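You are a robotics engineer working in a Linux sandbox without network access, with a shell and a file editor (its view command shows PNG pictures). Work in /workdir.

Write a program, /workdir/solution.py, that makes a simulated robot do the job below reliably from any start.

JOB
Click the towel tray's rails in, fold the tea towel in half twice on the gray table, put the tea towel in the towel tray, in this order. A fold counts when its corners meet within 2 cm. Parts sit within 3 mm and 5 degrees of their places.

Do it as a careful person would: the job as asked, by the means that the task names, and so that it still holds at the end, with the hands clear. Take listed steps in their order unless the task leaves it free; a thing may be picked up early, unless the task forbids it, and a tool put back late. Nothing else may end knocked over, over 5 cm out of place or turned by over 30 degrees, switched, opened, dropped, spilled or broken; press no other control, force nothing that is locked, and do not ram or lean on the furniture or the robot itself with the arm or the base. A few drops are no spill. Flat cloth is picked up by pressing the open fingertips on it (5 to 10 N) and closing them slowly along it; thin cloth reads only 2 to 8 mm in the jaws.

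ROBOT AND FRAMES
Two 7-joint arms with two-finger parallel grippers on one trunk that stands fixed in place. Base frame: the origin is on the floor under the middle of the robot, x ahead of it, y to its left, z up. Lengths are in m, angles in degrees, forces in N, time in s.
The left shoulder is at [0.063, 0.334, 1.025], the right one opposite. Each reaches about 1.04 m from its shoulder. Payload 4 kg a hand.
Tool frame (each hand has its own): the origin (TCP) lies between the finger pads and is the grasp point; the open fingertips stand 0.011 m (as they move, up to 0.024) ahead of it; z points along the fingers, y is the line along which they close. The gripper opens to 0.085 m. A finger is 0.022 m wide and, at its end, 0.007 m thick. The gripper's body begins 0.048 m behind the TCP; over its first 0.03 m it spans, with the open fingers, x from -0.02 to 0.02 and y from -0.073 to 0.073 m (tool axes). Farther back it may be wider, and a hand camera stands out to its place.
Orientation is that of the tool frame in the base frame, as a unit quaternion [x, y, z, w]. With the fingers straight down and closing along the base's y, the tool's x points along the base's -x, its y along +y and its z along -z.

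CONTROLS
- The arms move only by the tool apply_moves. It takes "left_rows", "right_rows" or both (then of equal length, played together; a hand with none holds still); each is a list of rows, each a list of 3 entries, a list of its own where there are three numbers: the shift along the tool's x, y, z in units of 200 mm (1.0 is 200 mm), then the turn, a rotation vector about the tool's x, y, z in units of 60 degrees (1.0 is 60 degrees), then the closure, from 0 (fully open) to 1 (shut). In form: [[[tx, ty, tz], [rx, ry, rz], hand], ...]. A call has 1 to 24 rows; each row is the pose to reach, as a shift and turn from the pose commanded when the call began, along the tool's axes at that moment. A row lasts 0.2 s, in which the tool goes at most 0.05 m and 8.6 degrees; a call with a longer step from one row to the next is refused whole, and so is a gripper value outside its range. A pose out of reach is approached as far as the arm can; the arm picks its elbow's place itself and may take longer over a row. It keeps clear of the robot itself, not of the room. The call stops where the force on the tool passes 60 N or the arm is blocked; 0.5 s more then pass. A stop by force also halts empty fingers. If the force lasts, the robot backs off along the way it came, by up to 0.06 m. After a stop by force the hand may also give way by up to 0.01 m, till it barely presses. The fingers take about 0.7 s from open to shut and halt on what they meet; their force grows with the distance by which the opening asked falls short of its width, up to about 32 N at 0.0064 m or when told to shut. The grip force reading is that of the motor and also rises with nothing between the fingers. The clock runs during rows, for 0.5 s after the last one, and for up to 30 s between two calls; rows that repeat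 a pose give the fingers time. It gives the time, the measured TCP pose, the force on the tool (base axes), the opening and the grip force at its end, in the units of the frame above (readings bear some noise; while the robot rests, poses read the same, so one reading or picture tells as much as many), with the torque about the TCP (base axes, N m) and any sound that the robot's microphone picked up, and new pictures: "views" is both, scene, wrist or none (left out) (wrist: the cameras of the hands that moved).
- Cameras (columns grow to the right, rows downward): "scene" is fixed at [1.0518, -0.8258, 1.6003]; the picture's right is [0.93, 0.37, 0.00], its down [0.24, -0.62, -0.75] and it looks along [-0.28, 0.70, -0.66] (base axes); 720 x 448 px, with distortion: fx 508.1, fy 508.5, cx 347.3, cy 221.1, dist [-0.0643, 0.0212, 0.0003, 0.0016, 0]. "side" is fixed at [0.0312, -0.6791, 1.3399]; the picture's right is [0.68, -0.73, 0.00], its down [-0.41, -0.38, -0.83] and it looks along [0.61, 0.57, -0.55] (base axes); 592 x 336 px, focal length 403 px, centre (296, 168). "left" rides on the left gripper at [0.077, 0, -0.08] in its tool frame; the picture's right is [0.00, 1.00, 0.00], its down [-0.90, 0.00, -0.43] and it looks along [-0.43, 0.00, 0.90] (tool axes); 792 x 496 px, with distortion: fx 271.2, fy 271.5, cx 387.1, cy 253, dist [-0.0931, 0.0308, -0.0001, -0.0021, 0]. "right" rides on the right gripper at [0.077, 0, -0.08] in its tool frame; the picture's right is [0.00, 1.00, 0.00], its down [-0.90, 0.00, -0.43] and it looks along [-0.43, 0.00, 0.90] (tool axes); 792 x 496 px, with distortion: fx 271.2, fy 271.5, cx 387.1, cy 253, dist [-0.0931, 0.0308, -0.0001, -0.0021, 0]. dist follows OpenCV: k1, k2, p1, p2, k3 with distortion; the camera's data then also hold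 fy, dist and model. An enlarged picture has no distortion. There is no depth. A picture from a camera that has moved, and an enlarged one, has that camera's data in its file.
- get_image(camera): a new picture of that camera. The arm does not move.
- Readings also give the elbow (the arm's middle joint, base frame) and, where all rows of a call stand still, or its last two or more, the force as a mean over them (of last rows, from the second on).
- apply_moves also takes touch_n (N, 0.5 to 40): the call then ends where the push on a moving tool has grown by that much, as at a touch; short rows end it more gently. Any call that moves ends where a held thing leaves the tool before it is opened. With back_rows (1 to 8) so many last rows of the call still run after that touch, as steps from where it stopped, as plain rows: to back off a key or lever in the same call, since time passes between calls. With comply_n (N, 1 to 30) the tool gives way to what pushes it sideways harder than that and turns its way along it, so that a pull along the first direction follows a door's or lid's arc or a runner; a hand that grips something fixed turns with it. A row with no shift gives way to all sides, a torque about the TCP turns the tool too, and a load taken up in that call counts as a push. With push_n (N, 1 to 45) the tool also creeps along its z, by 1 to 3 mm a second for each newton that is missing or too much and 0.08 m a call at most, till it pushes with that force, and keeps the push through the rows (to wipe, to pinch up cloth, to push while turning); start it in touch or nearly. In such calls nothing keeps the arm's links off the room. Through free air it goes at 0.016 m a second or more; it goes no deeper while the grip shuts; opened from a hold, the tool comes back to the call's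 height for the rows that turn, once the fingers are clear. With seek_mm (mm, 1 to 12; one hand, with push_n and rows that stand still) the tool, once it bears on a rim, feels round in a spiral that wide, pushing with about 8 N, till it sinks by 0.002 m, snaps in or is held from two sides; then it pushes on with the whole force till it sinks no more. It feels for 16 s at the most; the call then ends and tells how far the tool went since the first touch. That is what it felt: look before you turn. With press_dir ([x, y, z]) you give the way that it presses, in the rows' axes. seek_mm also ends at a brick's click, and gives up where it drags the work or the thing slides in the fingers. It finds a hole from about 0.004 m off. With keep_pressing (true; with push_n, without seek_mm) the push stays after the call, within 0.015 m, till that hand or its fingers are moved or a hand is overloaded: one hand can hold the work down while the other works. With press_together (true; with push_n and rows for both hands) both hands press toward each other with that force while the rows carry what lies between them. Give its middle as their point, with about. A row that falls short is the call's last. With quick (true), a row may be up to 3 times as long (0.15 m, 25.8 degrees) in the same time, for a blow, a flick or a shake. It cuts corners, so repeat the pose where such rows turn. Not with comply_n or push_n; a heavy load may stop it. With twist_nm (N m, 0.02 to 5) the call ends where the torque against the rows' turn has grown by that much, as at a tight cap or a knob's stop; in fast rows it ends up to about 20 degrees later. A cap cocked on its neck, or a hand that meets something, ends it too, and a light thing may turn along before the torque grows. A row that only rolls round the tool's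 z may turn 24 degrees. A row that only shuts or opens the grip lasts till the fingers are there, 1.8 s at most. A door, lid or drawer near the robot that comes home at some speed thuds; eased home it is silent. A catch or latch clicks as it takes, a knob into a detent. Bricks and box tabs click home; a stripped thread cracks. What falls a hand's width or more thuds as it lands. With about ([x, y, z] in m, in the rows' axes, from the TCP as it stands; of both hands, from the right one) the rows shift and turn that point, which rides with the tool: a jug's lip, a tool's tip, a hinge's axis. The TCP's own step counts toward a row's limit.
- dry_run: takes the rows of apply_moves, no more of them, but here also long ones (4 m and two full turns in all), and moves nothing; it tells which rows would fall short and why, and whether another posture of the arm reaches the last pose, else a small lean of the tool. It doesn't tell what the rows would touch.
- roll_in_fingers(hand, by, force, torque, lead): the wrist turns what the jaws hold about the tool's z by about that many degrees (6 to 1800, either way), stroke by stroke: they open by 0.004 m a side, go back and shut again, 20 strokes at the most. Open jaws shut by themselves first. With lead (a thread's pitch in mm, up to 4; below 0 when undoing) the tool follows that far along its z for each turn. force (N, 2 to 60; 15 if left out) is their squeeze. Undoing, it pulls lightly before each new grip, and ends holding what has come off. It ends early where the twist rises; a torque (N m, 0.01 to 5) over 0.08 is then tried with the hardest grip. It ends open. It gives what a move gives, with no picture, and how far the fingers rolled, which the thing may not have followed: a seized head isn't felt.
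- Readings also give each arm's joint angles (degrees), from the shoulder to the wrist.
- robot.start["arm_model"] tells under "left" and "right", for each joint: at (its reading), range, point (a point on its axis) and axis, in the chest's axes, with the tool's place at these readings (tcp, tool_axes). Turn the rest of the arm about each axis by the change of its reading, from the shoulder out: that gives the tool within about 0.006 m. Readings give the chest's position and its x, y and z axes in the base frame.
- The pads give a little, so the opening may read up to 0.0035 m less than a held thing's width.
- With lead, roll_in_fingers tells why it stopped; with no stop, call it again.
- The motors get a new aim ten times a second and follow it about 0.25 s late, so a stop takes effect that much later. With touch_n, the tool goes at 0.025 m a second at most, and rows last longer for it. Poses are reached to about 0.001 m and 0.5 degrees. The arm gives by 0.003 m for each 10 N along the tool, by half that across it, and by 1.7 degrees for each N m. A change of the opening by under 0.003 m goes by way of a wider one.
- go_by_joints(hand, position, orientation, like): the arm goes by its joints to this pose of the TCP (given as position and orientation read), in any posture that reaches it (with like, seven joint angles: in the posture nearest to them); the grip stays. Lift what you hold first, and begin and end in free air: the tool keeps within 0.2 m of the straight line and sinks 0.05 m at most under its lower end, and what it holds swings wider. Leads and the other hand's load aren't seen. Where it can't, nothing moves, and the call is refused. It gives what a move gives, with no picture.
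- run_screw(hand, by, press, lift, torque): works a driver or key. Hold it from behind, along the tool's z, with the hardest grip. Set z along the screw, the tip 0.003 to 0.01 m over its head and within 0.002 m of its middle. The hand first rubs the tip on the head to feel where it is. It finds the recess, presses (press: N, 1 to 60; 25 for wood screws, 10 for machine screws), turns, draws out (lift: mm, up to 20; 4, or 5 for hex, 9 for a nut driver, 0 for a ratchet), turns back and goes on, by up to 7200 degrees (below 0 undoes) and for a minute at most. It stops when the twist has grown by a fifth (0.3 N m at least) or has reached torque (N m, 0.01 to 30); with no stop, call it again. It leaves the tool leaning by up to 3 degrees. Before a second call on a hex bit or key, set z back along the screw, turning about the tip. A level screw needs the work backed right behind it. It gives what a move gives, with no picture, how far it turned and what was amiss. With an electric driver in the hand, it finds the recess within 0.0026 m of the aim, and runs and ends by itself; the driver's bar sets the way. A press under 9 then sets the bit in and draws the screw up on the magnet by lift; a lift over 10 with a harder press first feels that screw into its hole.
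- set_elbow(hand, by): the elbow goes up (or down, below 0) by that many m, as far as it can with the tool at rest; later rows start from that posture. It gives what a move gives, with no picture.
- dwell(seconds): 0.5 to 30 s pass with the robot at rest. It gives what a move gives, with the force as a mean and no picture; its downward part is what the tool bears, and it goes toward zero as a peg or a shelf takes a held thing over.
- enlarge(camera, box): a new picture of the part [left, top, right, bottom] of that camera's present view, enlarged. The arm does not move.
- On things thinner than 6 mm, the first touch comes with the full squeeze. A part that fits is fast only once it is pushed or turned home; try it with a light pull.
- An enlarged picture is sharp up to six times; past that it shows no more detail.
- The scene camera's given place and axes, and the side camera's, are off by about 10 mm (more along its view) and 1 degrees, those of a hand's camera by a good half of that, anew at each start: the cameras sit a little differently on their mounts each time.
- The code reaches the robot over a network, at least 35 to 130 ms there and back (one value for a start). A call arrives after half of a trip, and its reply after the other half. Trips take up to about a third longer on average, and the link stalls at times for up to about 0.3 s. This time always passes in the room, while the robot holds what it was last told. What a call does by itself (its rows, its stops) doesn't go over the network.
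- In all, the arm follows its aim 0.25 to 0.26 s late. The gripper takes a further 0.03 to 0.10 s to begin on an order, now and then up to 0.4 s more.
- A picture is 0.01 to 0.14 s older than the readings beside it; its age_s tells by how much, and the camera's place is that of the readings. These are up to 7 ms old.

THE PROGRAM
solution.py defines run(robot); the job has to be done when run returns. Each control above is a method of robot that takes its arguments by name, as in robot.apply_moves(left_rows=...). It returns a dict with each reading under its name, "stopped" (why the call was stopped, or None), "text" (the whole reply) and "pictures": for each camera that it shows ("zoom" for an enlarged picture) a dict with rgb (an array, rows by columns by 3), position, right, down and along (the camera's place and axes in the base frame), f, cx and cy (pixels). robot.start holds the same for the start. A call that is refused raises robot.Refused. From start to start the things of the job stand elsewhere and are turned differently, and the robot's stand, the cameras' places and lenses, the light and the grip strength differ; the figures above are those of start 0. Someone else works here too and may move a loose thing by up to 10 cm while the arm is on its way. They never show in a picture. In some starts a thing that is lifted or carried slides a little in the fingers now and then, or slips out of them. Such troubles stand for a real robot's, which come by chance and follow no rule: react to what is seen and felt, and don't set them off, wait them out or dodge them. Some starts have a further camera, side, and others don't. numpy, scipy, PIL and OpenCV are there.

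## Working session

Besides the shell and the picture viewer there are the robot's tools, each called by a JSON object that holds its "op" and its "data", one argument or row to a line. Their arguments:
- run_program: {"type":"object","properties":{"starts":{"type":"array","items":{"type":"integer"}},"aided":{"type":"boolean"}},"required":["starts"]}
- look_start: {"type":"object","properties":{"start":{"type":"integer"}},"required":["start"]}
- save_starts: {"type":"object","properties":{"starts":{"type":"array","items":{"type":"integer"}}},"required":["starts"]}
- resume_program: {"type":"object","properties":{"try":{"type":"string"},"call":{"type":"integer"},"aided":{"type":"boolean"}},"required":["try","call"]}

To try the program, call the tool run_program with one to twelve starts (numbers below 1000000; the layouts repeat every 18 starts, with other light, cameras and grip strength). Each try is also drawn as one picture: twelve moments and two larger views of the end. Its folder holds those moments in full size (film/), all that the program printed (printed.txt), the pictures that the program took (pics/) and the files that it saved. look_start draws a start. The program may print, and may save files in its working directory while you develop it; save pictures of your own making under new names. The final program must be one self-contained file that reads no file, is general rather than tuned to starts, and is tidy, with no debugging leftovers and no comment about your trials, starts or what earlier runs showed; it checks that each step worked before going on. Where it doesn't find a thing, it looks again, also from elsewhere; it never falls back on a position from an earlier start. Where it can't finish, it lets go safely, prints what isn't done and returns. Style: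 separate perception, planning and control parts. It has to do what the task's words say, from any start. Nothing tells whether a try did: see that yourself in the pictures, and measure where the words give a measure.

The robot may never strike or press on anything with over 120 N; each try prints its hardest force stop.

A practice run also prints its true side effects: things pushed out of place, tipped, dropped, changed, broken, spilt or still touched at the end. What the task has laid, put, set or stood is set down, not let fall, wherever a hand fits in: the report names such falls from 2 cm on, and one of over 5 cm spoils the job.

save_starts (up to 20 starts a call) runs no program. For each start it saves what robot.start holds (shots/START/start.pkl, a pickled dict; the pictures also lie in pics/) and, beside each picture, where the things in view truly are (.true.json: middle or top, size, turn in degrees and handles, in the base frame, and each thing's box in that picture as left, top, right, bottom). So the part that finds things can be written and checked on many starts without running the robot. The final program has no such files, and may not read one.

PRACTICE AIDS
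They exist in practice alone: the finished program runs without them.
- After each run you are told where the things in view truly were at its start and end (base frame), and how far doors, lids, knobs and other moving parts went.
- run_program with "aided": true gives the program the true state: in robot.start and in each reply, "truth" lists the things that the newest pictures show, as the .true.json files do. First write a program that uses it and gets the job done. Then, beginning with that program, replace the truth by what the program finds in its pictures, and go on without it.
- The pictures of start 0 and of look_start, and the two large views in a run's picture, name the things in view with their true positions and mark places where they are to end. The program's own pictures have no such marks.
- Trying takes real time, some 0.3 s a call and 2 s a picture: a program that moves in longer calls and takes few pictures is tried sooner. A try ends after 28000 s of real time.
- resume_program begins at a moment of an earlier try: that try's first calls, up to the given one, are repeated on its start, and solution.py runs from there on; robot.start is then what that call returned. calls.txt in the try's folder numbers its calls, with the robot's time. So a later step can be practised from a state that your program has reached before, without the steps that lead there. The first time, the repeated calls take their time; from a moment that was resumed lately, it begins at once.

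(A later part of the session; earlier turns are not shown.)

```bash
cd /workdir && cat src/60_ctl.py src/70_bench.py
```

```text
# ---------------------------------------------------------------------------------------------
# Control
# ---------------------------------------------------------------------------------------------

class Trouble(Exception):
    """A step did not work out."""


class Arms:
    """Moves the hands through poses given in the base frame, and reads their senses."""

    ROWS_PER_CALL = 24
    ROW_TURN = 8.0
    RELAXED_JOINTS = {"left": [30, 15, 30, 100, 0, 40, 0], "right": [0, 15, 0, 100, 0, 40, 0]}

    def __init__(self, robot):
        self.robot = robot
        self.reading = robot.start
        self.aim = {hand: self.pose(hand) for hand in HANDS}
        self.opening = {hand: 0.0 if self.reading[f"{hand}_gripper_force"] > 5 else self.gap(hand) for hand in HANDS}
        self.mount_error = {hand: np.zeros(6) for hand in HANDS}
        self.clicks = 0

    def pose(self, hand):
        return Pose(np.array(self.reading[f"{hand}_position"], float),
                    Rotation.from_quat(self.reading[f"{hand}_orientation"]).as_matrix())

    def gap(self, hand):
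        return self.reading[f"{hand}_finger_gap"]

    def force(self, hand):
        return np.array(self.reading[f"{hand}_force"], float)

    def elbow_swing(self, hand):
        return elbow_swing(hand, self.pose(hand), np.array(self.reading[f"{hand}_elbow"], float))

    def wound_up(self, hand):
        return np.abs(np.subtract(self.reading[f"{hand}_joint angles"], self.RELAXED_JOINTS[hand])[::2]).max() > 30

    def _call(self, control, **arguments):
        try:
            reply = getattr(self.robot, control)(**arguments)
        except self.robot.Refused as refusal:
            raise Trouble(f"the robot refused a call ({refusal})") from refusal
        self.clicks += "snap" in reply["text"]
        return reply

    def look(self, camera):
        picture = self._call("get_image", camera=camera)["pictures"][camera]
        return View(picture, self.gap(camera), self.mount_error[camera]) if camera in HANDS else View(picture)

    def unwind(self, hand, pose):
        """Go to a pose in the posture that leaves all joints the most room."""
        self.reading = self._call(
            "go_by_joints", hand=hand, position=pose.position.tolist(),
            orientation=Rotation.from_matrix(pose.axes).as_quat().tolist(), like=self.RELAXED_JOINTS[hand])
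        self.aim[hand] = self.pose(hand)

    def raise_elbow(self, hand):
        self.reading = self._call("set_elbow", hand=hand, by=0.2)

    def play(self, tracks, **options):
        """Run (pose, opening) rows for one or both hands. Tells whether they all ran to their end."""
        for first in range(0, len(next(iter(tracks.values()))), self.ROWS_PER_CALL):
            parts = {hand: track[first:first + self.ROWS_PER_CALL] for hand, track in tracks.items()}
            rows = {f"{hand}_rows": [self._row(hand, *step) for step in part] for hand, part in parts.items()}
            self.reading = self._call("apply_moves", **rows, **options)
            cut_short = bool(self.reading["stopped"]) or "out of reach" in self.reading["text"]
            for hand, part in parts.items():
                self.aim[hand], self.opening[hand] = part[-1]
                if cut_short or "push_n" in options or "comply_n" in options:
                    self.aim[hand] = self._aim_under_load(hand)
            if cut_short:
                return False
        return True

    def _row(self, hand, pose, opening):
        aim = self.aim[hand]
        return [((pose.position - aim.position) @ aim.axes / 0.2).tolist(), (aim.turn_to(pose) / 60).tolist(),
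                float(np.clip(1 - opening / FULL_OPENING, 0, 1))]

    def _aim_under_load(self, hand):
        """The commanded pose, told from the measured one and from how far the arm gives way."""
        pose, force = self.pose(hand), self.force(hand)
        return pose.moved(-pose.axes @ (force @ pose.axes * [1.5e-4, 1.5e-4, 3e-4])) if norm(force) > 2.5 else pose

    def try_move(self, paths, step=0.04, opening=None, rest=0, **options):
        """Lead the hands through their lists of poses in step, and hold still for `rest` rows."""
        tracks = {hand: [] for hand in paths}
        last = {hand: self.aim[hand] for hand in paths}
        for goals in zip(*paths.values()):
            count = max(max(norm(goal.position - last[hand].position) / step,
                            norm(last[hand].turn_to(goal)) / self.ROW_TURN) for hand, goal in zip(paths, goals))
            count = max(1, int(np.ceil(count)))
            for hand, goal in zip(paths, goals):
                width = self.opening[hand] if opening is None else opening
                tracks[hand] += [(last[hand].toward(goal, (row + 1) / count), width) for row in range(count)]
                last[hand] = goal
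        return self.play({hand: track + track[-1:] * rest for hand, track in tracks.items()}, **options)

    def move(self, paths, **options):
        if not self.try_move(paths, **options):
            raise Trouble(self.reading["stopped"] or "a pose was out of reach")

    def place(self, hand, *poses, **options):
        """Move one hand and take out what it misses its last pose by."""
        self.move({hand: poses}, rest=2, **options)
        for _ in range(2):
            self.aim[hand] = self.pose(hand)
            if norm(self.aim[hand].position - poses[-1].position) < 0.0004 \
                    and norm(self.aim[hand].turn_to(poses[-1])) < 0.15:
                break
            self.move({hand: poses[-1:]}, rest=1)

    def grip(self, hands, opening, rows=1, rest=0, **options):
        """Take the fingers to this opening, spread over so many rows."""
        return self.play({hand: [(self.aim[hand], width) for width in
                                 [*np.linspace(self.opening[hand], opening, rows + 1)[1:], *[opening] * rest]]
                          for hand in hands}, **options)

    def press_along(self, tracks, force, **options):
        """Run rows while pushing down with this force."""
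        down = unit(sum(-UP @ self.aim[hand].axes for hand in tracks))
        return self.play(tracks, push_n=force, press_dir=down.tolist(), **options)

    def press(self, hand, force, rows, **options):
        return self.press_along({hand: [(self.aim[hand], self.opening[hand])] * rows}, force, **options)

    def rise(self, hands, height=0.05):
        self.move({hand: [drawn_in(hand, self.aim[hand].raised(height))] for hand in hands}, step=0.02)


# ---------------------------------------------------------------------------------------------
# The job
# ---------------------------------------------------------------------------------------------

class Bench:
    """Takes the cameras round the table and keeps what they found."""

    FREE_HEIGHT = TABLE_Z + 0.11

    def __init__(self, arms):
        self.arms = arms
        self.table = None
        self.tray = None
        self.filled_seats = set()
        self.rails, self.strays = [], []
        self.cloth = np.zeros(MAP.xy.shape[:2], bool)

    def _routes(self, goals):
        """Paths over everything on the table, and the least room that they leave between the arms."""
        paths = {}
        for hand, goal in goals.items():
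            start = self.arms.aim[hand]
            ends = [drawn_in(hand, pose.raised(max(0, self.FREE_HEIGHT - pose.position[2]))) for pose in (start, goal)]
            paths[hand] = [*swing(hand, *ends), goal]
        rooms = [clearance({**self.arms.aim, **dict(zip(paths, poses))}) for poses in zip(*paths.values())]
        return paths, min(rooms[1:]) - min(0.04, clearance(self.arms.aim), rooms[-1] if len(goals) > 1 else 1)

    def travel(self, goals, opening=None, rest=0):
        """Take empty hands to their goals. An arm that would be in the way steps aside."""
        if "left" in goals and self.arms.elbow_swing("left") > 12:
            self.arms.raise_elbow("left")
        paths, room = self._routes(goals)
        if room < -0.005:
            self.park(*(HANDS if len(goals) > 1 else [other_hand(*goals)]))
            paths, _ = self._routes(goals)
        self.arms.move(paths, step=0.045, opening=opening, rest=rest)

    def park(self, *hands):
        goals = {hand: parking_pose(hand) for hand in hands
                 if norm(self.arms.aim[hand].position - parking_pose(hand).position) > 0.02}
        if len(goals) == 1 and self._routes(goals)[1] < -0.005:
            goals = {hand: parking_pose(hand) for hand in HANDS}
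        if goals:
            self.arms.move(self._routes(goals)[0], step=0.045)
        for hand, pose in goals.items():
            if self.arms.wound_up(hand):
                self.arms.unwind(hand, pose)

    def clear_hands(self):
        """Open the fingers a little and take both hands up and away, as far as that can be done."""
        for hand in sorted(HANDS, key=lambda hand: -self.arms.aim[hand].position[2]):
            with suppress(Trouble):
                if self.arms.opening[hand] < 0.02:
                    self.arms.grip([hand], self.arms.gap(hand) + 0.024, rows=3)
                self.park(hand)

    def come_down(self, places, opening, height=0.007):
        """Bring the fingertips to just over their places, given as (xy, axes)."""
        poses = {hand: touching(xy, height, axes, opening) for hand, (xy, axes) in places.items()}
        self.travel({hand: pose.raised(0.055) for hand, pose in poses.items()}, opening=opening)
        self.arms.move({hand: [pose.raised(0.006), pose] for hand, pose in poses.items()}, step=0.013)

    def drag(self, strokes, step=0.01, opening=0.0, height=0.007):
        """Press the fingertips on what lies at the strokes' starts and draw it along the table."""
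        arms = self.arms
        self.come_down({hand: (start, axes) for hand, (start, _, axes) in strokes.items()}, opening, height)
        rows = min(18, 1 + int(max(norm(end - start) for start, end, _ in strokes.values()) / step))
        shares = [*np.zeros(5), *np.linspace(0, 1, rows + 1)]
        arms.press_along({hand: [(arms.aim[hand].moved(share * np.append(end - start, 0)), opening) for share in shares]
                          for hand, (start, end, _) in strokes.items()}, 5.5)
        arms.rise(strokes)

    def view_from(self, hand, pose):
        self.travel({hand: pose}, opening=FULL_OPENING, rest=3)
        return self.arms.look(hand)

    def prepare(self):
        """Find the tray, and learn from it how the hands' cameras sit."""
        for hand in HANDS:
            self.arms.unwind(hand, parking_pose(hand).moved([0, -0.08 if hand == "left" else 0, 0]))
        for _ in range(3):
            if self._calibrate():
                return
        raise Trouble("the tray could not be measured")

    def _calibrate(self):
        self.park("left")
        self.locate_tray(afresh=True)
        stations = {"right": [((-0.01, 0.14), 0), ((0, 0.12), 90), ((-0.02, 0), 0), ((0, -0.1), -90), ((-0.01, -0.14), 0)],
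                    "left": [((-0.02, 0.3), 0), ((-0.02, 0.08), -80), ((-0.03, 0.1), 0)]}
        for hand, offsets in stations.items():
            views = [self.view_from(hand, viewing_pose(hand, self.tray.xy + offset, 0.265, yaw=yaw))
                     for offset, yaw in offsets]
            error, tray, misfit = find_mount_error(views, self.tray, tray_known=hand == "left")
            if misfit > 0.0012 or norm(error[:3]) > 0.025:
                return False
            self.arms.mount_error[hand] = error
            if hand == "right":
                self.tray = tray
                self.park(hand)
        return True

    def locate_tray(self, afresh=False):
        """Measure the tray from above; look for it from elsewhere if it is not where it was."""
        for attempt in range(5):
            if attempt or afresh:
                sight = self.arms.look("scene") if attempt < 2 else \
                    self.view_from("right", viewing_pose("right", np.array([0.66, 0.2 * attempt - 0.85]), 0.42))
                self.tray = find_tray(sight) or self.tray
            if self.tray is not None:
                view = self.view_from("right", viewing_pose("right", self.tray.xy - [0.01, 0], 0.28))
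                rough = find_tray(view)
                if rough is not None:
                    centred = norm(rough.xy - self.tray.xy) < 0.04
                    self.tray, quality = fit_outline([view], [view.outline(view.light_wood)], rough, tray_solid, 0.03)
                    if centred and (quality > 0.6 or afresh):
                        return view
        raise Trouble("the tray was not found")

    def survey(self):
        """Look over the whole table for the rails and the towel."""
        self.park("left")
        views = [self.locate_tray()]
        views.append(self.view_from("right", viewing_pose("right", np.array([0.68, self.tray.xy[1] + 0.2]), 0.33)))
        self.park("right")
        views += [self.view_from("left", viewing_pose("left", np.array([0.68, y]), 0.33, self.table))
                  for y in (0.0, 0.2, 0.37)]
        area = self.table.area if self.table else MAP.xy[..., 0] < 0.93
        self.rails = find_standing_rails(views, area & (self.tray.distance(MAP.xy) > 0), self.fitted)
        self.table = self.table or find_table(views, self.rails + [self.tray])
        self.strays = find_stray_rails(views, self.table.area, self.rails + self.fitted)
        del self.strays[max(0, 4 - len(self.rails + self.fitted)):]
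        self.cloth = ndimage.binary_fill_holes(ndimage.binary_closing(
            MAP.carve(views, [ndimage.maximum_filter(view.greenness, 9) > 0.5 for view in views], [0.01]), iterations=4))

    def measure_strays(self):
        """Look at each fallen rail from both sides, to tell how high it lies."""
        measured = []
        for rough in self.strays:
            hand = "left" if rough.xy[1] > 0 else "right"
            self.park(other_hand(hand))
            views = [self.view_from(hand, viewing_pose(hand, rough.at(0, offset) - [0.03, 0], 0.28, self.table))
                     for offset in (-0.15, -0.05, 0.05, 0.15)]
            measured.append(measure_stray_rail(views, rough, self.rails_besides(rough)))
        self.strays = [rail for rail in measured if rail is not None]
        if not self.strays:
            raise Trouble("a fallen rail could not be measured")

    @property
    def fitted(self):
        return [seats(self.tray)[index] for index in self.filled_seats]

    def rails_besides(self, rail):
        return [other for other in self.rails + self.strays + self.fitted if other is not rail]

    def forget(self, rail):
        self.rails, self.strays = ([other for other in rails if other is not rail] for rails in (self.rails, self.strays))

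    def heights(self):
        """How high things stand on the map."""
        heights = np.where(self.cloth, 0.06, 0.0)
        for box in tray_solid(self.tray) + self.rails_besides(None):
            heights = np.maximum(heights, box.top * (box.distance(MAP.xy) < 0))
        return heights
```

```bash
cd /workdir && cat src/40_plan.py
```

```text
# ---------------------------------------------------------------------------------------------
# Planning
# ---------------------------------------------------------------------------------------------

HANDS = ("left", "right")
SHOULDER = {"left": np.array([0.06, 0.332, 1.025]), "right": np.array([0.06, -0.332, 1.025])}
WRIST_REACH = (0.27, 0.722)
UPPER_ARM, FOREARM, WRIST_TO_TCP = 0.42, 0.315, 0.31
TIP = 0.024
FINGER_HALF_WIDTH = 0.011
FULL_OPENING = 0.085
CAMERA_IN_TOOL = np.array([0.077, 0.0, -0.08])


@dataclass(frozen=True)
class Pose:
    position: np.ndarray
    axes: np.ndarray

    def moved(self, shift):
        return Pose(self.position + shift, self.axes)

    def raised(self, height):
        return self.moved(height * UP)

    def turned(self, pivot, axis_yaw, angle):
        """The pose turned about a level axis through a point."""
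        turn = turning(angle * np.append(heading(axis_yaw), 0))
        return Pose(pivot + turn @ (self.position - pivot), turn @ self.axes)

    def backed(self, distance):
        return self.moved(-distance * self.axes[:, 2])

    def point(self, local):
        return self.position + np.asarray(local) @ self.axes.T

    def turn_to(self, other):
        """The rotation vector, in this pose's axes, that leads to the other pose."""
        return Rotation.from_matrix(self.axes.T @ other.axes).as_rotvec(degrees=True)

    def toward(self, other, share):
        return Pose(self.position + share * (other.position - self.position),
                    self.axes @ turning(share * self.turn_to(other)))


def turning(rotation_vector):
    return Rotation.from_rotvec(rotation_vector, degrees=True).as_matrix()


def hand_axes(yaw, lean=0.0, toward=None):
    """Fingers down with the camera on the side `yaw`, then leaned so that they point to the side `toward`."""
    toward = yaw if toward is None else toward
    return turning(lean * np.append(heading(toward - 90), 0)) @ turning(yaw * UP) @ np.diag([1.0, -1.0, -1.0])


def within_reach(hand, pose, spare=0.0):
    stretch = norm(pose.point([0, 0, -WRIST_TO_TCP]) - SHOULDER[hand])
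    return WRIST_REACH[0] <= stretch <= WRIST_REACH[1] - spare


def camera_over(xy, height, axes):
    """The pose that holds the hand's camera at this height over a place."""
    return Pose(above(xy, height) - axes @ CAMERA_IN_TOOL, axes)


def hand_hull(pose, opening):
    """Points on the outside of the knuckles, the camera and the wrist."""
    knuckle = 0.062 + 0.13 * opening
    return pose.point([[x, side * y, z] for side in (-1, 1) for x, y, z in (
        (0.02, knuckle, -0.048), (-0.02, knuckle, -0.048), (0.1, 0.03, -0.075), (0.06, 0.03, -0.06),
        (-0.06, 0.03, -0.11), (0.08, 0.05, -0.16), (-0.05, 0.05, -0.16), (0.05, 0.06, -0.33), (-0.05, 0.06, -0.33))])


def arm_spheres(hand, pose):
    """Centres and radii of spheres that hold the hand and the arm, with the elbow up."""
    parts = np.array([(0, 0, 0.005, 0.02), (0, 0.04, -0.05, 0.03), (0, -0.04, -0.05, 0.03), (0.075, 0, -0.08, 0.035),
                      (-0.01, 0, -0.11, 0.055), (0.015, 0, -0.17, 0.065), (0, 0, -0.24, 0.05), (0, 0, -0.31, 0.055)])
    wrist, shoulder = pose.point([0, 0, -WRIST_TO_TCP]), SHOULDER[hand]
    line, stretch = unit(wrist - shoulder), norm(wrist - shoulder)
    ahead = min((UPPER_ARM ** 2 - FOREARM ** 2 + stretch ** 2) / (2 * stretch), UPPER_ARM)
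    elbow = shoulder + ahead * line + np.sqrt(UPPER_ARM ** 2 - ahead ** 2) * unit(UP - line[2] * line)
    links = np.vstack([np.linspace(wrist, elbow, 6), np.linspace(elbow, shoulder, 6)])
    return np.vstack([pose.point(parts[:, :3]), links]), np.append(parts[:, 3], np.full(len(links), 0.06))


def clearance(poses):
    """The room between the two arms."""
    (left, left_radii), (right, right_radii) = (arm_spheres(hand, poses[hand]) for hand in HANDS)
    return (norm(left[:, None] - right) - left_radii[:, None] - right_radii).min()


def elbow_swing(hand, pose, elbow):
    """How far the elbow has swung from straight up: outward above zero, inward below."""
    line = unit(pose.point([0, 0, -WRIST_TO_TCP]) - SHOULDER[hand])
    upward = unit(UP - line[2] * line)
    outward = np.cross(upward, line) * np.sign(SHOULDER[hand][1])
    return angle_of((elbow - SHOULDER[hand]) @ np.column_stack([upward, outward]))


def usable(hand, pose, table, opening=0.0, spare=0.0):
    """Whether the arm reaches this pose without winding up its wrist or meeting the wall."""
    twist = wrap(angle_of(pose.axes[:, 1]) + 90 - angle_of(pose.position - SHOULDER[hand]))
    return within_reach(hand, pose, spare) and abs(twist) < 135 and hand_hull(pose, opening)[:, 1].max() < table.wall


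def viewing_pose(hand, xy, height, table=None, yaw=0.0):
    """A pose whose camera looks down on a place, from as nearly above it as the arm and the wall allow."""
    outward = angle_of(xy - SHOULDER[hand][:2])
    for shortfall in np.arange(0, 0.4, 0.01):
        axes = turning(min(200 * shortfall, 15) * np.append(heading(outward - 90), 0)) @ hand_axes(yaw, 18)
        pose = camera_over(xy - shortfall * heading(outward), height, axes)
        if table is not None:
            pose = pose.moved([0, min(0, table.wall - 0.02 - hand_hull(pose, FULL_OPENING)[:, 1].max()), 0])
        if within_reach(hand, pose, 0.01):
            break
    return pose


def parking_pose(hand):
    return Pose(np.array([0.58, 0.33 if hand == "left" else -0.42, 1.04]), hand_axes(0, 25))


@dataclass(frozen=True)
class RailGrip:
    """How a hand holds a rail: where along it, leaning along it, and rolled away from the wall at the pick."""
    hand: str
    yaw: float
    shift: float
    lean: float
    roll: float
    opening: float

    def pose(self, rail):
        height = 0.038 if stands(rail) else 0.025 + 0.004 * abs(np.sin(np.radians(self.lean)))
        return Pose(above(rail.at(self.shift), rail.foot + height), hand_axes(rail.yaw, self.lean))

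    def pick_pose(self, rail):
        pose = self.pose(replace(rail, yaw=self.yaw))
        return pose.turned(above(rail.xy, rail.foot), self.yaw, self.roll).turned(rail.centre, rail.yaw - 90, rail.slope)

    def poses_at(self, place, table):
        """The usable poses that put the rail at this place, either way round, least twisted first."""
        yaws = sorted((wrap(place.yaw), wrap(place.yaw + 180)), key=lambda yaw: abs(yaw - wrap(self.yaw)))
        poses = [self.pose(replace(place, yaw=yaw)) for yaw in yaws]
        return [pose for pose in poses if usable(self.hand, pose, table, self.opening)
                and within_reach(self.hand, pose.raised(0.05))]


def rail_grips(hand, rail, neighbours, table, shifts=(0, -0.02, 0.02, -0.04, 0.04, -0.07, 0.07)):
    """The ways for this hand to take a rail, plainest first."""
    grips = []
    for flip, shift, lean, roll, play in itertools.product(
            (0, 180), shifts, (0, 10, -10, 20, 30, 40), (0, 20, -20), (0.011, 0.007, 0.004)):
        if roll and (play < 0.01 or not stands(rail)):
            continue
        grip = RailGrip(hand, wrap(rail.yaw + flip), shift, lean, roll, 2 * (rail.half[1] + (0.014 if roll else play)))
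        pose = grip.pick_pose(rail)
        fingers = pose.point([[x, side * (grip.opening / 2 + y), z] for x in (-0.012, 0.012) for side in (-1, 1)
                              for y in (0, 0.008) for z in (0, TIP)])
        room = min([other.distance(fingers).min() for other in neighbours if other.top > rail.foot + 0.005] + [0.006])
        if room > 0 and usable(hand, pose, table, grip.opening) and within_reach(hand, pose.raised(0.05)):
            cost = abs(lean) / 10 + 60 * abs(shift) + abs(roll) / 4 + abs(grip.yaw) / 150 - 150 * play - 600 * room
            grips.append((cost, grip))
    return [grip for _, grip in sorted(grips, key=lambda entry: entry[0])]


def resting_places(length, occupied, table, near):
    """Free places where a rail can stand within the right hand's plain reach, roomiest first."""
    room = ndimage.distance_transform_edt(~occupied) * MAP.cell
    places = []
    for x, y, yaw in itertools.product(np.arange(0.05, 0.26, 0.015), np.arange(-0.26, 0.13, 0.02), range(-90, 90, 15)):
        place = rail_at([table.front + x, y], yaw, length)
        line = np.array([place.at(along) for along in np.linspace(-0.5, 0.5, 9) * length])
        free = min(room[MAP.index(line)].min(), room[MAP.index(place.xy)] - 0.015,
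                   line[:, 0].min() - table.front + 0.005, 0.06)
        if free > 0.015 and within_reach("right", Pose(above(place.xy, 0.09), hand_axes(0)), 0.005):
            places.append((0.03 * norm(place.xy - near) - free, place))
    return [place for _, place in sorted(places, key=lambda entry: entry[0])]


def handover(grip, rail, heights, table):
    """How a rail that is held flat passes to the other hand, which then has it on edge.

    Both hands lean 45 degrees toward each other. Gives the rail's place, the taker's grip and both poses.
    """
    def height_under(xy):
        return heights[Box(xy, 0, np.array([rail.half[0] + 0.02, 0.12]), 0, 0).distance(MAP.xy) < 0].max()

    xy = min((np.array([table.front + x, y]) for x in (0.08, 0.12) for y in np.arange(-0.12, 0.13, 0.03)),
             key=lambda xy: height_under(xy) + 0.1 * abs(xy[1]) - 0.1 * xy[0])
    level = height_under(xy) + 0.035
    knuckles = grip.shift - 0.07 * np.sin(np.radians(grip.lean))
    shift = min((shift for shift in np.arange(-0.08, 0.085, 0.005)
                 if min(abs(shift - grip.shift), abs(shift - knuckles)) > 0.052), key=lambda shift: abs(shift - 0.001))
    taker = RailGrip(other_hand(grip.hand), 0.0, shift, 0.0, 0.0, 0.045)
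    flat = rail_at(xy, 0.0, rail.length, level - RAIL_THICKNESS / 2, standing=False)
    upright = rail_at(xy, 0.0, rail.length, level - RAIL_HEIGHT / 2)
    return upright, taker, {each.hand: each.pose(held).turned(held.centre, 0, -45 * np.sign(SHOULDER[each.hand][1]))
                            for each, held in ((grip, flat), (taker, upright))}


def edge_turned_up(grip):
    """The side of a rail, taken flat with this grip, that is on top after the handover."""
    return heading(grip.yaw - 90 * np.sign(SHOULDER[grip.hand][1]))


def roomier_side(rail, heights, table):
    """The direction across a standing rail in which it can best be laid flat."""
    def crowding(side):
        line = np.array([rail.at(along, 0.045 * side) for along in np.linspace(-1, 1, 15) * rail.half[0]])
        return heights[MAP.index(line)].mean() + max(0, table.front + 0.05 - line[:, 0].mean())

    return min((-1, 1), key=crowding) * rail.axes[1]


def freeing_shift(rail, neighbours, table):
    """The shift that takes a hemmed-in rail farthest from its neighbours and the table's edges."""
    def room(shift):
        line = np.array([rail.at(along) for along in np.linspace(-1, 1, 15) * rail.half[0]]) + shift
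        gaps = np.min([other.distance(line) for other in neighbours], axis=0)
        x, y = rail.xy + shift
        return (min(gaps[5:10].max(), x - table.front, table.back - 0.1 - x, table.left - 0.05 - y, y - table.right)
                + 3 * min(0, gaps.min() - rail.half[1]))

    return max((0.05 * heading(angle) for angle in range(0, 360, 20)), key=room)


def carrying_lift(start, goal, length, heights):
    """How far a rail must be lifted to pass over all that stands between two poses."""
    passed = np.zeros(heights.shape, bool)
    for share in np.linspace(0, 1, 40):
        pose = start.toward(goal, share)
        along = heading(angle_of(pose.axes[:, 1]) + 90)
        passed[MAP.index(pose.position[:2] + np.outer(np.linspace(-0.7, 0.7, 30) * length, along))] = True
    return heights[ndimage.maximum_filter(passed, 15)].max() + 0.02


def drawn_in(hand, pose):
    """The pose, shifted toward the shoulder as far as is needed to reach it."""
    arm = pose.point([0, 0, -WRIST_TO_TCP]) - SHOULDER[hand]
    return pose.moved(-np.append(unit(arm[:2]), 0) * 1.05 * max(0, norm(arm) - WRIST_REACH[1]))


def swing(hand, start, goal):
    """Poses from start to goal that turn the wrist through its middle range and stay within reach."""
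    yaws = [wrap(angle_of(pose.axes[:, 1]) + 90) for pose in (start, goal)]
    level = [Pose(pose.position, pose.axes @ turning(yaw * UP)) for pose, yaw in zip((start, goal), yaws)]
    poses = []
    for share in (0.25, 0.5, 0.75):
        pose = level[0].toward(level[1], share)
        poses.append(drawn_in(hand, Pose(pose.position, pose.axes @ turning(-np.interp(share, [0, 1], yaws) * UP))))
    return [start, *poses, goal]


def other_hand(hand):
    return HANDS[1 - HANDS.index(hand)]


def shift_into_reach(seat):
    """How the tray must slide for the right hand to come straight down on this seat."""
    for pull in np.arange(0, 0.25, 0.01):
        if within_reach("right", Pose(above(seat.xy - [pull, 0], 0.1), hand_axes(0)), 0.006 if pull else 0.001):
            break
    return np.array([-pull, 0.0])
```

```bash
cd /workdir && cat src/72_rails.py
```

```text
class RailHandling:
    """Takes, carries, turns over and sets down one rail at a time."""

    def __init__(self, bench):
        self.bench, self.arms = bench, bench.arms
        self.grip = self.rail = None
        self.upper_edge = np.zeros(2)

    def holding(self):
        return self.grip is not None and self.arms.gap(self.grip.hand) > RAIL_THICKNESS - 0.005

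    def grips(self, hand, rail, **options):
        return rail_grips(hand, rail, [self.bench.tray, *self.bench.rails_besides(rail)], self.bench.table, **options)

    def _hand_for(self, rail):
        """The nearer hand, unless only the other one can take the rail."""
        return min(HANDS, key=lambda hand: (not self.grips(hand, rail), norm(rail.xy - SHOULDER[hand][:2])))

    def inspect(self, hand, rail):
        """Measure a standing rail from close above, just before taking it."""
        bench = self.bench
        yaw = next((grip.yaw for grip in self.grips(hand, rail)), 0.0)
        view = bench.view_from(hand, viewing_pose(hand, rail.xy, 0.05 + 0.75 * rail.length, bench.table, yaw))
        measured, quality = fit_outline([view], [view.outline(view.dark_wood)], rail, lambda box: [box], 0.009)
        if quality < 0.6 or wood_along(view, measured) < 0.85:
            raise Trouble("a rail is not where it was seen")
        bench.forget(rail)
        return measured

    def pick(self, grip, rail):
        arms, hand, pose = self.arms, grip.hand, grip.pick_pose(rail)
        arms.grip([hand], grip.opening)
        self.bench.travel({hand: pose.raised(0.045)})
        arms.place(hand, pose.raised(0.035))
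        if arms.try_move({hand: [pose]}, step=0.005, touch_n=4):
            arms.place(hand, pose)
        elif norm(arms.pose(hand).position - pose.position) < 0.006:
            arms.move({hand: [arms.pose(hand).raised(0.003)]})
        else:
            arms.rise([hand])
            raise Trouble("the fingers met something on the way down to a rail")
        arms.grip([hand], 0.0, rows=5)
        self.grip, self.rail = grip, rail_at(rail.xy, rail.yaw, rail.length, standing=arms.gap(hand) < RAIL_HEIGHT - 0.003)
        if not self.holding():
            raise Trouble("the fingers missed a rail")

    def carry(self, goal, hover):
        """Carry the held rail, as low as the things on the way allow, to just over its goal."""
        arms, hand = self.arms, self.grip.hand
        start = arms.aim[hand]
        lift = carrying_lift(start, goal, self.rail.length, self.bench.heights())
        level = self.grip.pose(replace(self.rail, foot=lift)).position[2]
        lifted, over = (drawn_in(hand, pose.raised(max(level - pose.position[2], 0))) for pose in (start, goal.raised(hover)))
        clear = lifted.moved([0, min(0, self.bench.table.wall - 0.18 - lifted.position[1]), 0])
        arms.move({hand: [lifted, *swing(hand, drawn_in(hand, clear), over)]}, step=0.035, rest=1)
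        if not self.holding():
            raise Trouble("a rail slipped out of the fingers")
        arms.move({hand: [goal.raised(hover)]}, step=0.005, touch_n=5)
        arms.place(hand, goal.raised(hover))

    def release(self):
        hand = self.grip.hand
        self.arms.grip([hand], max(self.arms.gap(hand), RAIL_THICKNESS) + 0.02, rows=4)
        self.grip = None
        self.arms.rise([hand], 0.045)

    def _resting(self, grips, rail):
        """One of these grips, a free place for the rail, and the pose that stands it there."""
        places = resting_places(rail.length, self.bench.heights() > 0, self.bench.table, rail.xy)
        for grip, place in itertools.product(grips, places):
            for goal in grip.poses_at(replace(rail, xy=place.xy, yaw=place.yaw), self.bench.table):
                return grip, place, goal
        raise Trouble("no hand can bring a rail to a free place")

    def _lower_and_release(self, depth):
        hand = self.grip.hand
        self.arms.try_move({hand: [self.arms.aim[hand].raised(-depth)]}, step=0.004, touch_n=4)
        self.release()

    def stand_aside(self):
        _, place, goal = self._resting([self.grip], self.rail)
        self.carry(goal, 0.025)
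        self._lower_and_release(0.035)
        self.bench.rails.append(place)
        return place

    def fetch(self, rail):
        """Stand a rail where the right hand can take it squarely."""
        hand = self._hand_for(rail)
        self.bench.park(other_hand(hand))
        rail = self.inspect(hand, rail)
        if not self.grips(hand, rail):
            self._draw_free(hand, rail)
            raise Trouble("a rail was hemmed in")
        self.pick(self._resting(self.grips(hand, rail)[:20], rail)[0], rail)
        return self.stand_aside()

    def retrieve(self, rail):
        """Stand a fallen rail on edge again, or else draw it to where it can be taken."""
        hand = self._hand_for(rail)
        grips = self.grips(hand, rail) + self.grips(other_hand(hand), rail)
        if not grips:
            self._draw_free(hand, rail)
            return
        grip = min(grips, key=lambda grip: edge_turned_up(grip) @ self.upper_edge < 0)
        self.bench.park(other_hand(grip.hand))
        self.pick(grip, rail)
        if not stands(self.rail):
            self._hand_over()
        self.upper_edge = np.zeros(2)
        self.stand_aside()

    def tip_over(self, rail):
        """Lay a rail that stands upside down on its side, so that it can be taken up the right way."""
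        arms, bench = self.arms, self.bench
        side = roomier_side(rail, bench.heights(), bench.table)
        for grip in self.grips("right", rail)[:1]:
            pose = grip.pick_pose(rail).raised(0.012)
            bench.travel({"right": pose.raised(0.03)}, opening=0.04)
            arms.try_move({"right": [pose, pose.moved(np.append(0.034 * side, 0))]}, step=0.005, touch_n=6)
            arms.rise(["right"])
            self.upper_edge = -side

    def _draw_free(self, hand, rail):
        bench = self.bench
        stroke = rail.xy, rail.xy + freeing_shift(rail, [bench.tray, *bench.rails_besides(rail)], bench.table)
        attitudes = sorted(stroke_attitudes(hand, stroke, bench.table), key=lambda entry: entry[0])
        if not attitudes:
            raise Trouble("no hand can get at a rail")
        bench.drag({hand: (*stroke, attitudes[0][1])}, step=0.005, height=rail.top + 0.005)

    def _hand_over(self):
        arms, giver = self.arms, self.grip
        upright, taker, poses = handover(giver, self.rail, self.bench.heights(), self.bench.table)
        self.carry(poses[giver.hand], 0.0)
        free_hand = taker
        try:
            arms.place(taker.hand, poses[taker.hand].backed(0.1), poses[taker.hand].backed(0.035), opening=taker.opening)
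            arms.move({taker.hand: [poses[taker.hand]]}, step=0.005, touch_n=5)
            arms.grip([taker.hand], 0.0, rows=6)
            if abs(arms.gap(taker.hand) - RAIL_THICKNESS) > 0.005:
                raise Trouble("the second hand missed a rail")
            self.grip, self.rail, free_hand = taker, upright, giver
        finally:
            hand = free_hand.hand
            arms.grip([hand], 0.056, rows=3)
            arms.move({hand: [arms.aim[hand].backed(0.07), parking_pose(hand)]})

    def let_go(self):
        """Stand a rail that is still held on a free place, or else right where it is, and take the hands away."""
        with suppress(Trouble):
            if self.holding():
                self.stand_aside()
        with suppress(Trouble):
            if self.holding():
                self._lower_and_release(self.arms.aim[self.grip.hand].position[2] - TABLE_Z - TIP)
        self.grip = None
        self.bench.clear_hands()


class TrayAssembly:
    """Clicks the four rails into the tray. The right hand fits them; the left one fetches those out of its reach."""

    ATTEMPTS = 50

    def __init__(self, bench):
        self.bench, self.arms, self.hands = bench, bench.arms, RailHandling(bench)
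        self.slid = np.zeros(2)
        self.clicks = self.arms.clicks

    def run(self):
        bench = self.bench
        for _ in range(self.ATTEMPTS):
            try:
                bench.survey()
                if bench.strays:
                    self._recover_stray()
                    continue
                for index in sorted({0, 1, 2, 3} - bench.filled_seats):
                    self._fit(index)
                bench.locate_tray()
                self._slide_tray(-self.slid)
                self._check_seats()
                return
            except Trouble as trouble:
                print(f"Rails: {trouble}; looking again.")
                self.hands.let_go()
        raise Trouble(f"only {len(bench.filled_seats)} of the 4 rails are in")

    def _check_seats(self):
        bench = self.bench
        view = bench.locate_tray()
        lost = {index for index in bench.filled_seats if wood_along(view, seats(bench.tray)[index]) < 0.3}
        bench.filled_seats -= lost
        if lost:
            raise Trouble("a rail is no longer in its slot")

    def _recover_stray(self):
        """Deal with the uppermost of the rails that do not stand on the table."""
        bench = self.bench
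        bench.measure_strays()
        rail = max(bench.strays, key=lambda rail: rail.foot)
        bench.forget(rail)
        for index, seat in enumerate(seats(bench.tray)):
            if stands(rail) and norm(rail.centre - seat.centre) < 0.006 and abs(wrap(rail.yaw - seat.yaw, 180)) < 2:
                self.hands.pick(rail_grips("right", seat, [], bench.table)[0], seat)
                self._press_home(index)
                return
        self.hands.retrieve(rail)

    def _fitting_grip(self, rail, seat):
        """A grip of the right hand that can take the rail straight to its seat, if there is one."""
        return next((grip for grip in self.hands.grips("right", rail, shifts=[0])
                     if abs(grip.lean) <= 20 and not grip.roll and grip.poses_at(seat, self.bench.table)), None)

    def _fit(self, index):
        bench, hands = self.bench, self.hands
        bench.park("left")
        self._check_seats()
        if bench.filled_seats:
            self._slide_tray(shift_into_reach(seats(bench.tray)[index]))
        fitting = [rail for rail in bench.rails if rail.length == seats(bench.tray)[index].length]
        if not fitting:
            raise Trouble("a rail was not found")
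        rail = min(fitting, key=lambda rail: rail.xy[1])
        if self._fitting_grip(rail, seats(bench.tray)[index]) is None:
            rail = hands.fetch(rail)
        bench.park("left")
        bench.locate_tray()
        seat = seats(bench.tray)[index]
        rail = hands.inspect("right", rail)
        grip = self._fitting_grip(rail, seat)
        if grip is None:
            raise Trouble("a rail stands out of reach")
        hands.pick(grip, rail)
        goal = grip.poses_at(seat, bench.table)[0]
        hands.carry(goal, 0.016)
        self.arms.try_move({"right": [goal]}, step=0.002, touch_n=3)
        self._press_home(index)

    def _press_home(self, index):
        """Feel the held rail into the slot under it, and press till it clicks."""
        arms, bench, hands = self.arms, self.bench, self.hands
        tray, touch = bench.tray, arms.pose("right").position[2]
        if arms.clicks == self.clicks and hands.holding():
            arms.press("right", 16, rows=6, seek_mm=4)
        if arms.clicks > self.clicks:
            bench.filled_seats.add(index)
            self._ease_off()
            return
        sank = arms.pose("right").position[2] < max(touch - 0.004, hands.grip.pose(seats(tray)[index]).position[2] + 0.002)
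        if sank and hands.holding():
            rail = hands.stand_aside()
            bench.locate_tray()
            if norm(bench.tray.xy - tray.xy) < 0.012:
                hands.tip_over(rail)
                raise Trouble("a rail went in without a click, and is being turned over")
        raise Trouble("a rail did not click in")

    def _ease_off(self):
        self.clicks = self.arms.clicks
        self.arms.try_move({"right": [self.arms.pose("right")]})
        self.hands.release()

    def _slide_tray(self, shift):
        """Slide the tray over the table by its nearest rail, and press that rail home once more."""
        arms, bench = self.arms, self.bench
        if norm(shift) < 0.005:
            return
        handle = min(bench.fitted, key=lambda seat: seat.xy[0])
        self.hands.pick(rail_grips("right", handle, [], bench.table)[0], handle)
        start = arms.aim["right"]
        arms.try_move({"right": [start.moved(np.append(shift, 0))]}, step=0.005, touch_n=12)
        arms.press("right", 14, rows=4)
        shift = (arms.pose("right").position - start.position)[:2]
        self.slid += shift
        bench.tray = replace(bench.tray, xy=bench.tray.xy + shift)
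        self._ease_off()
```

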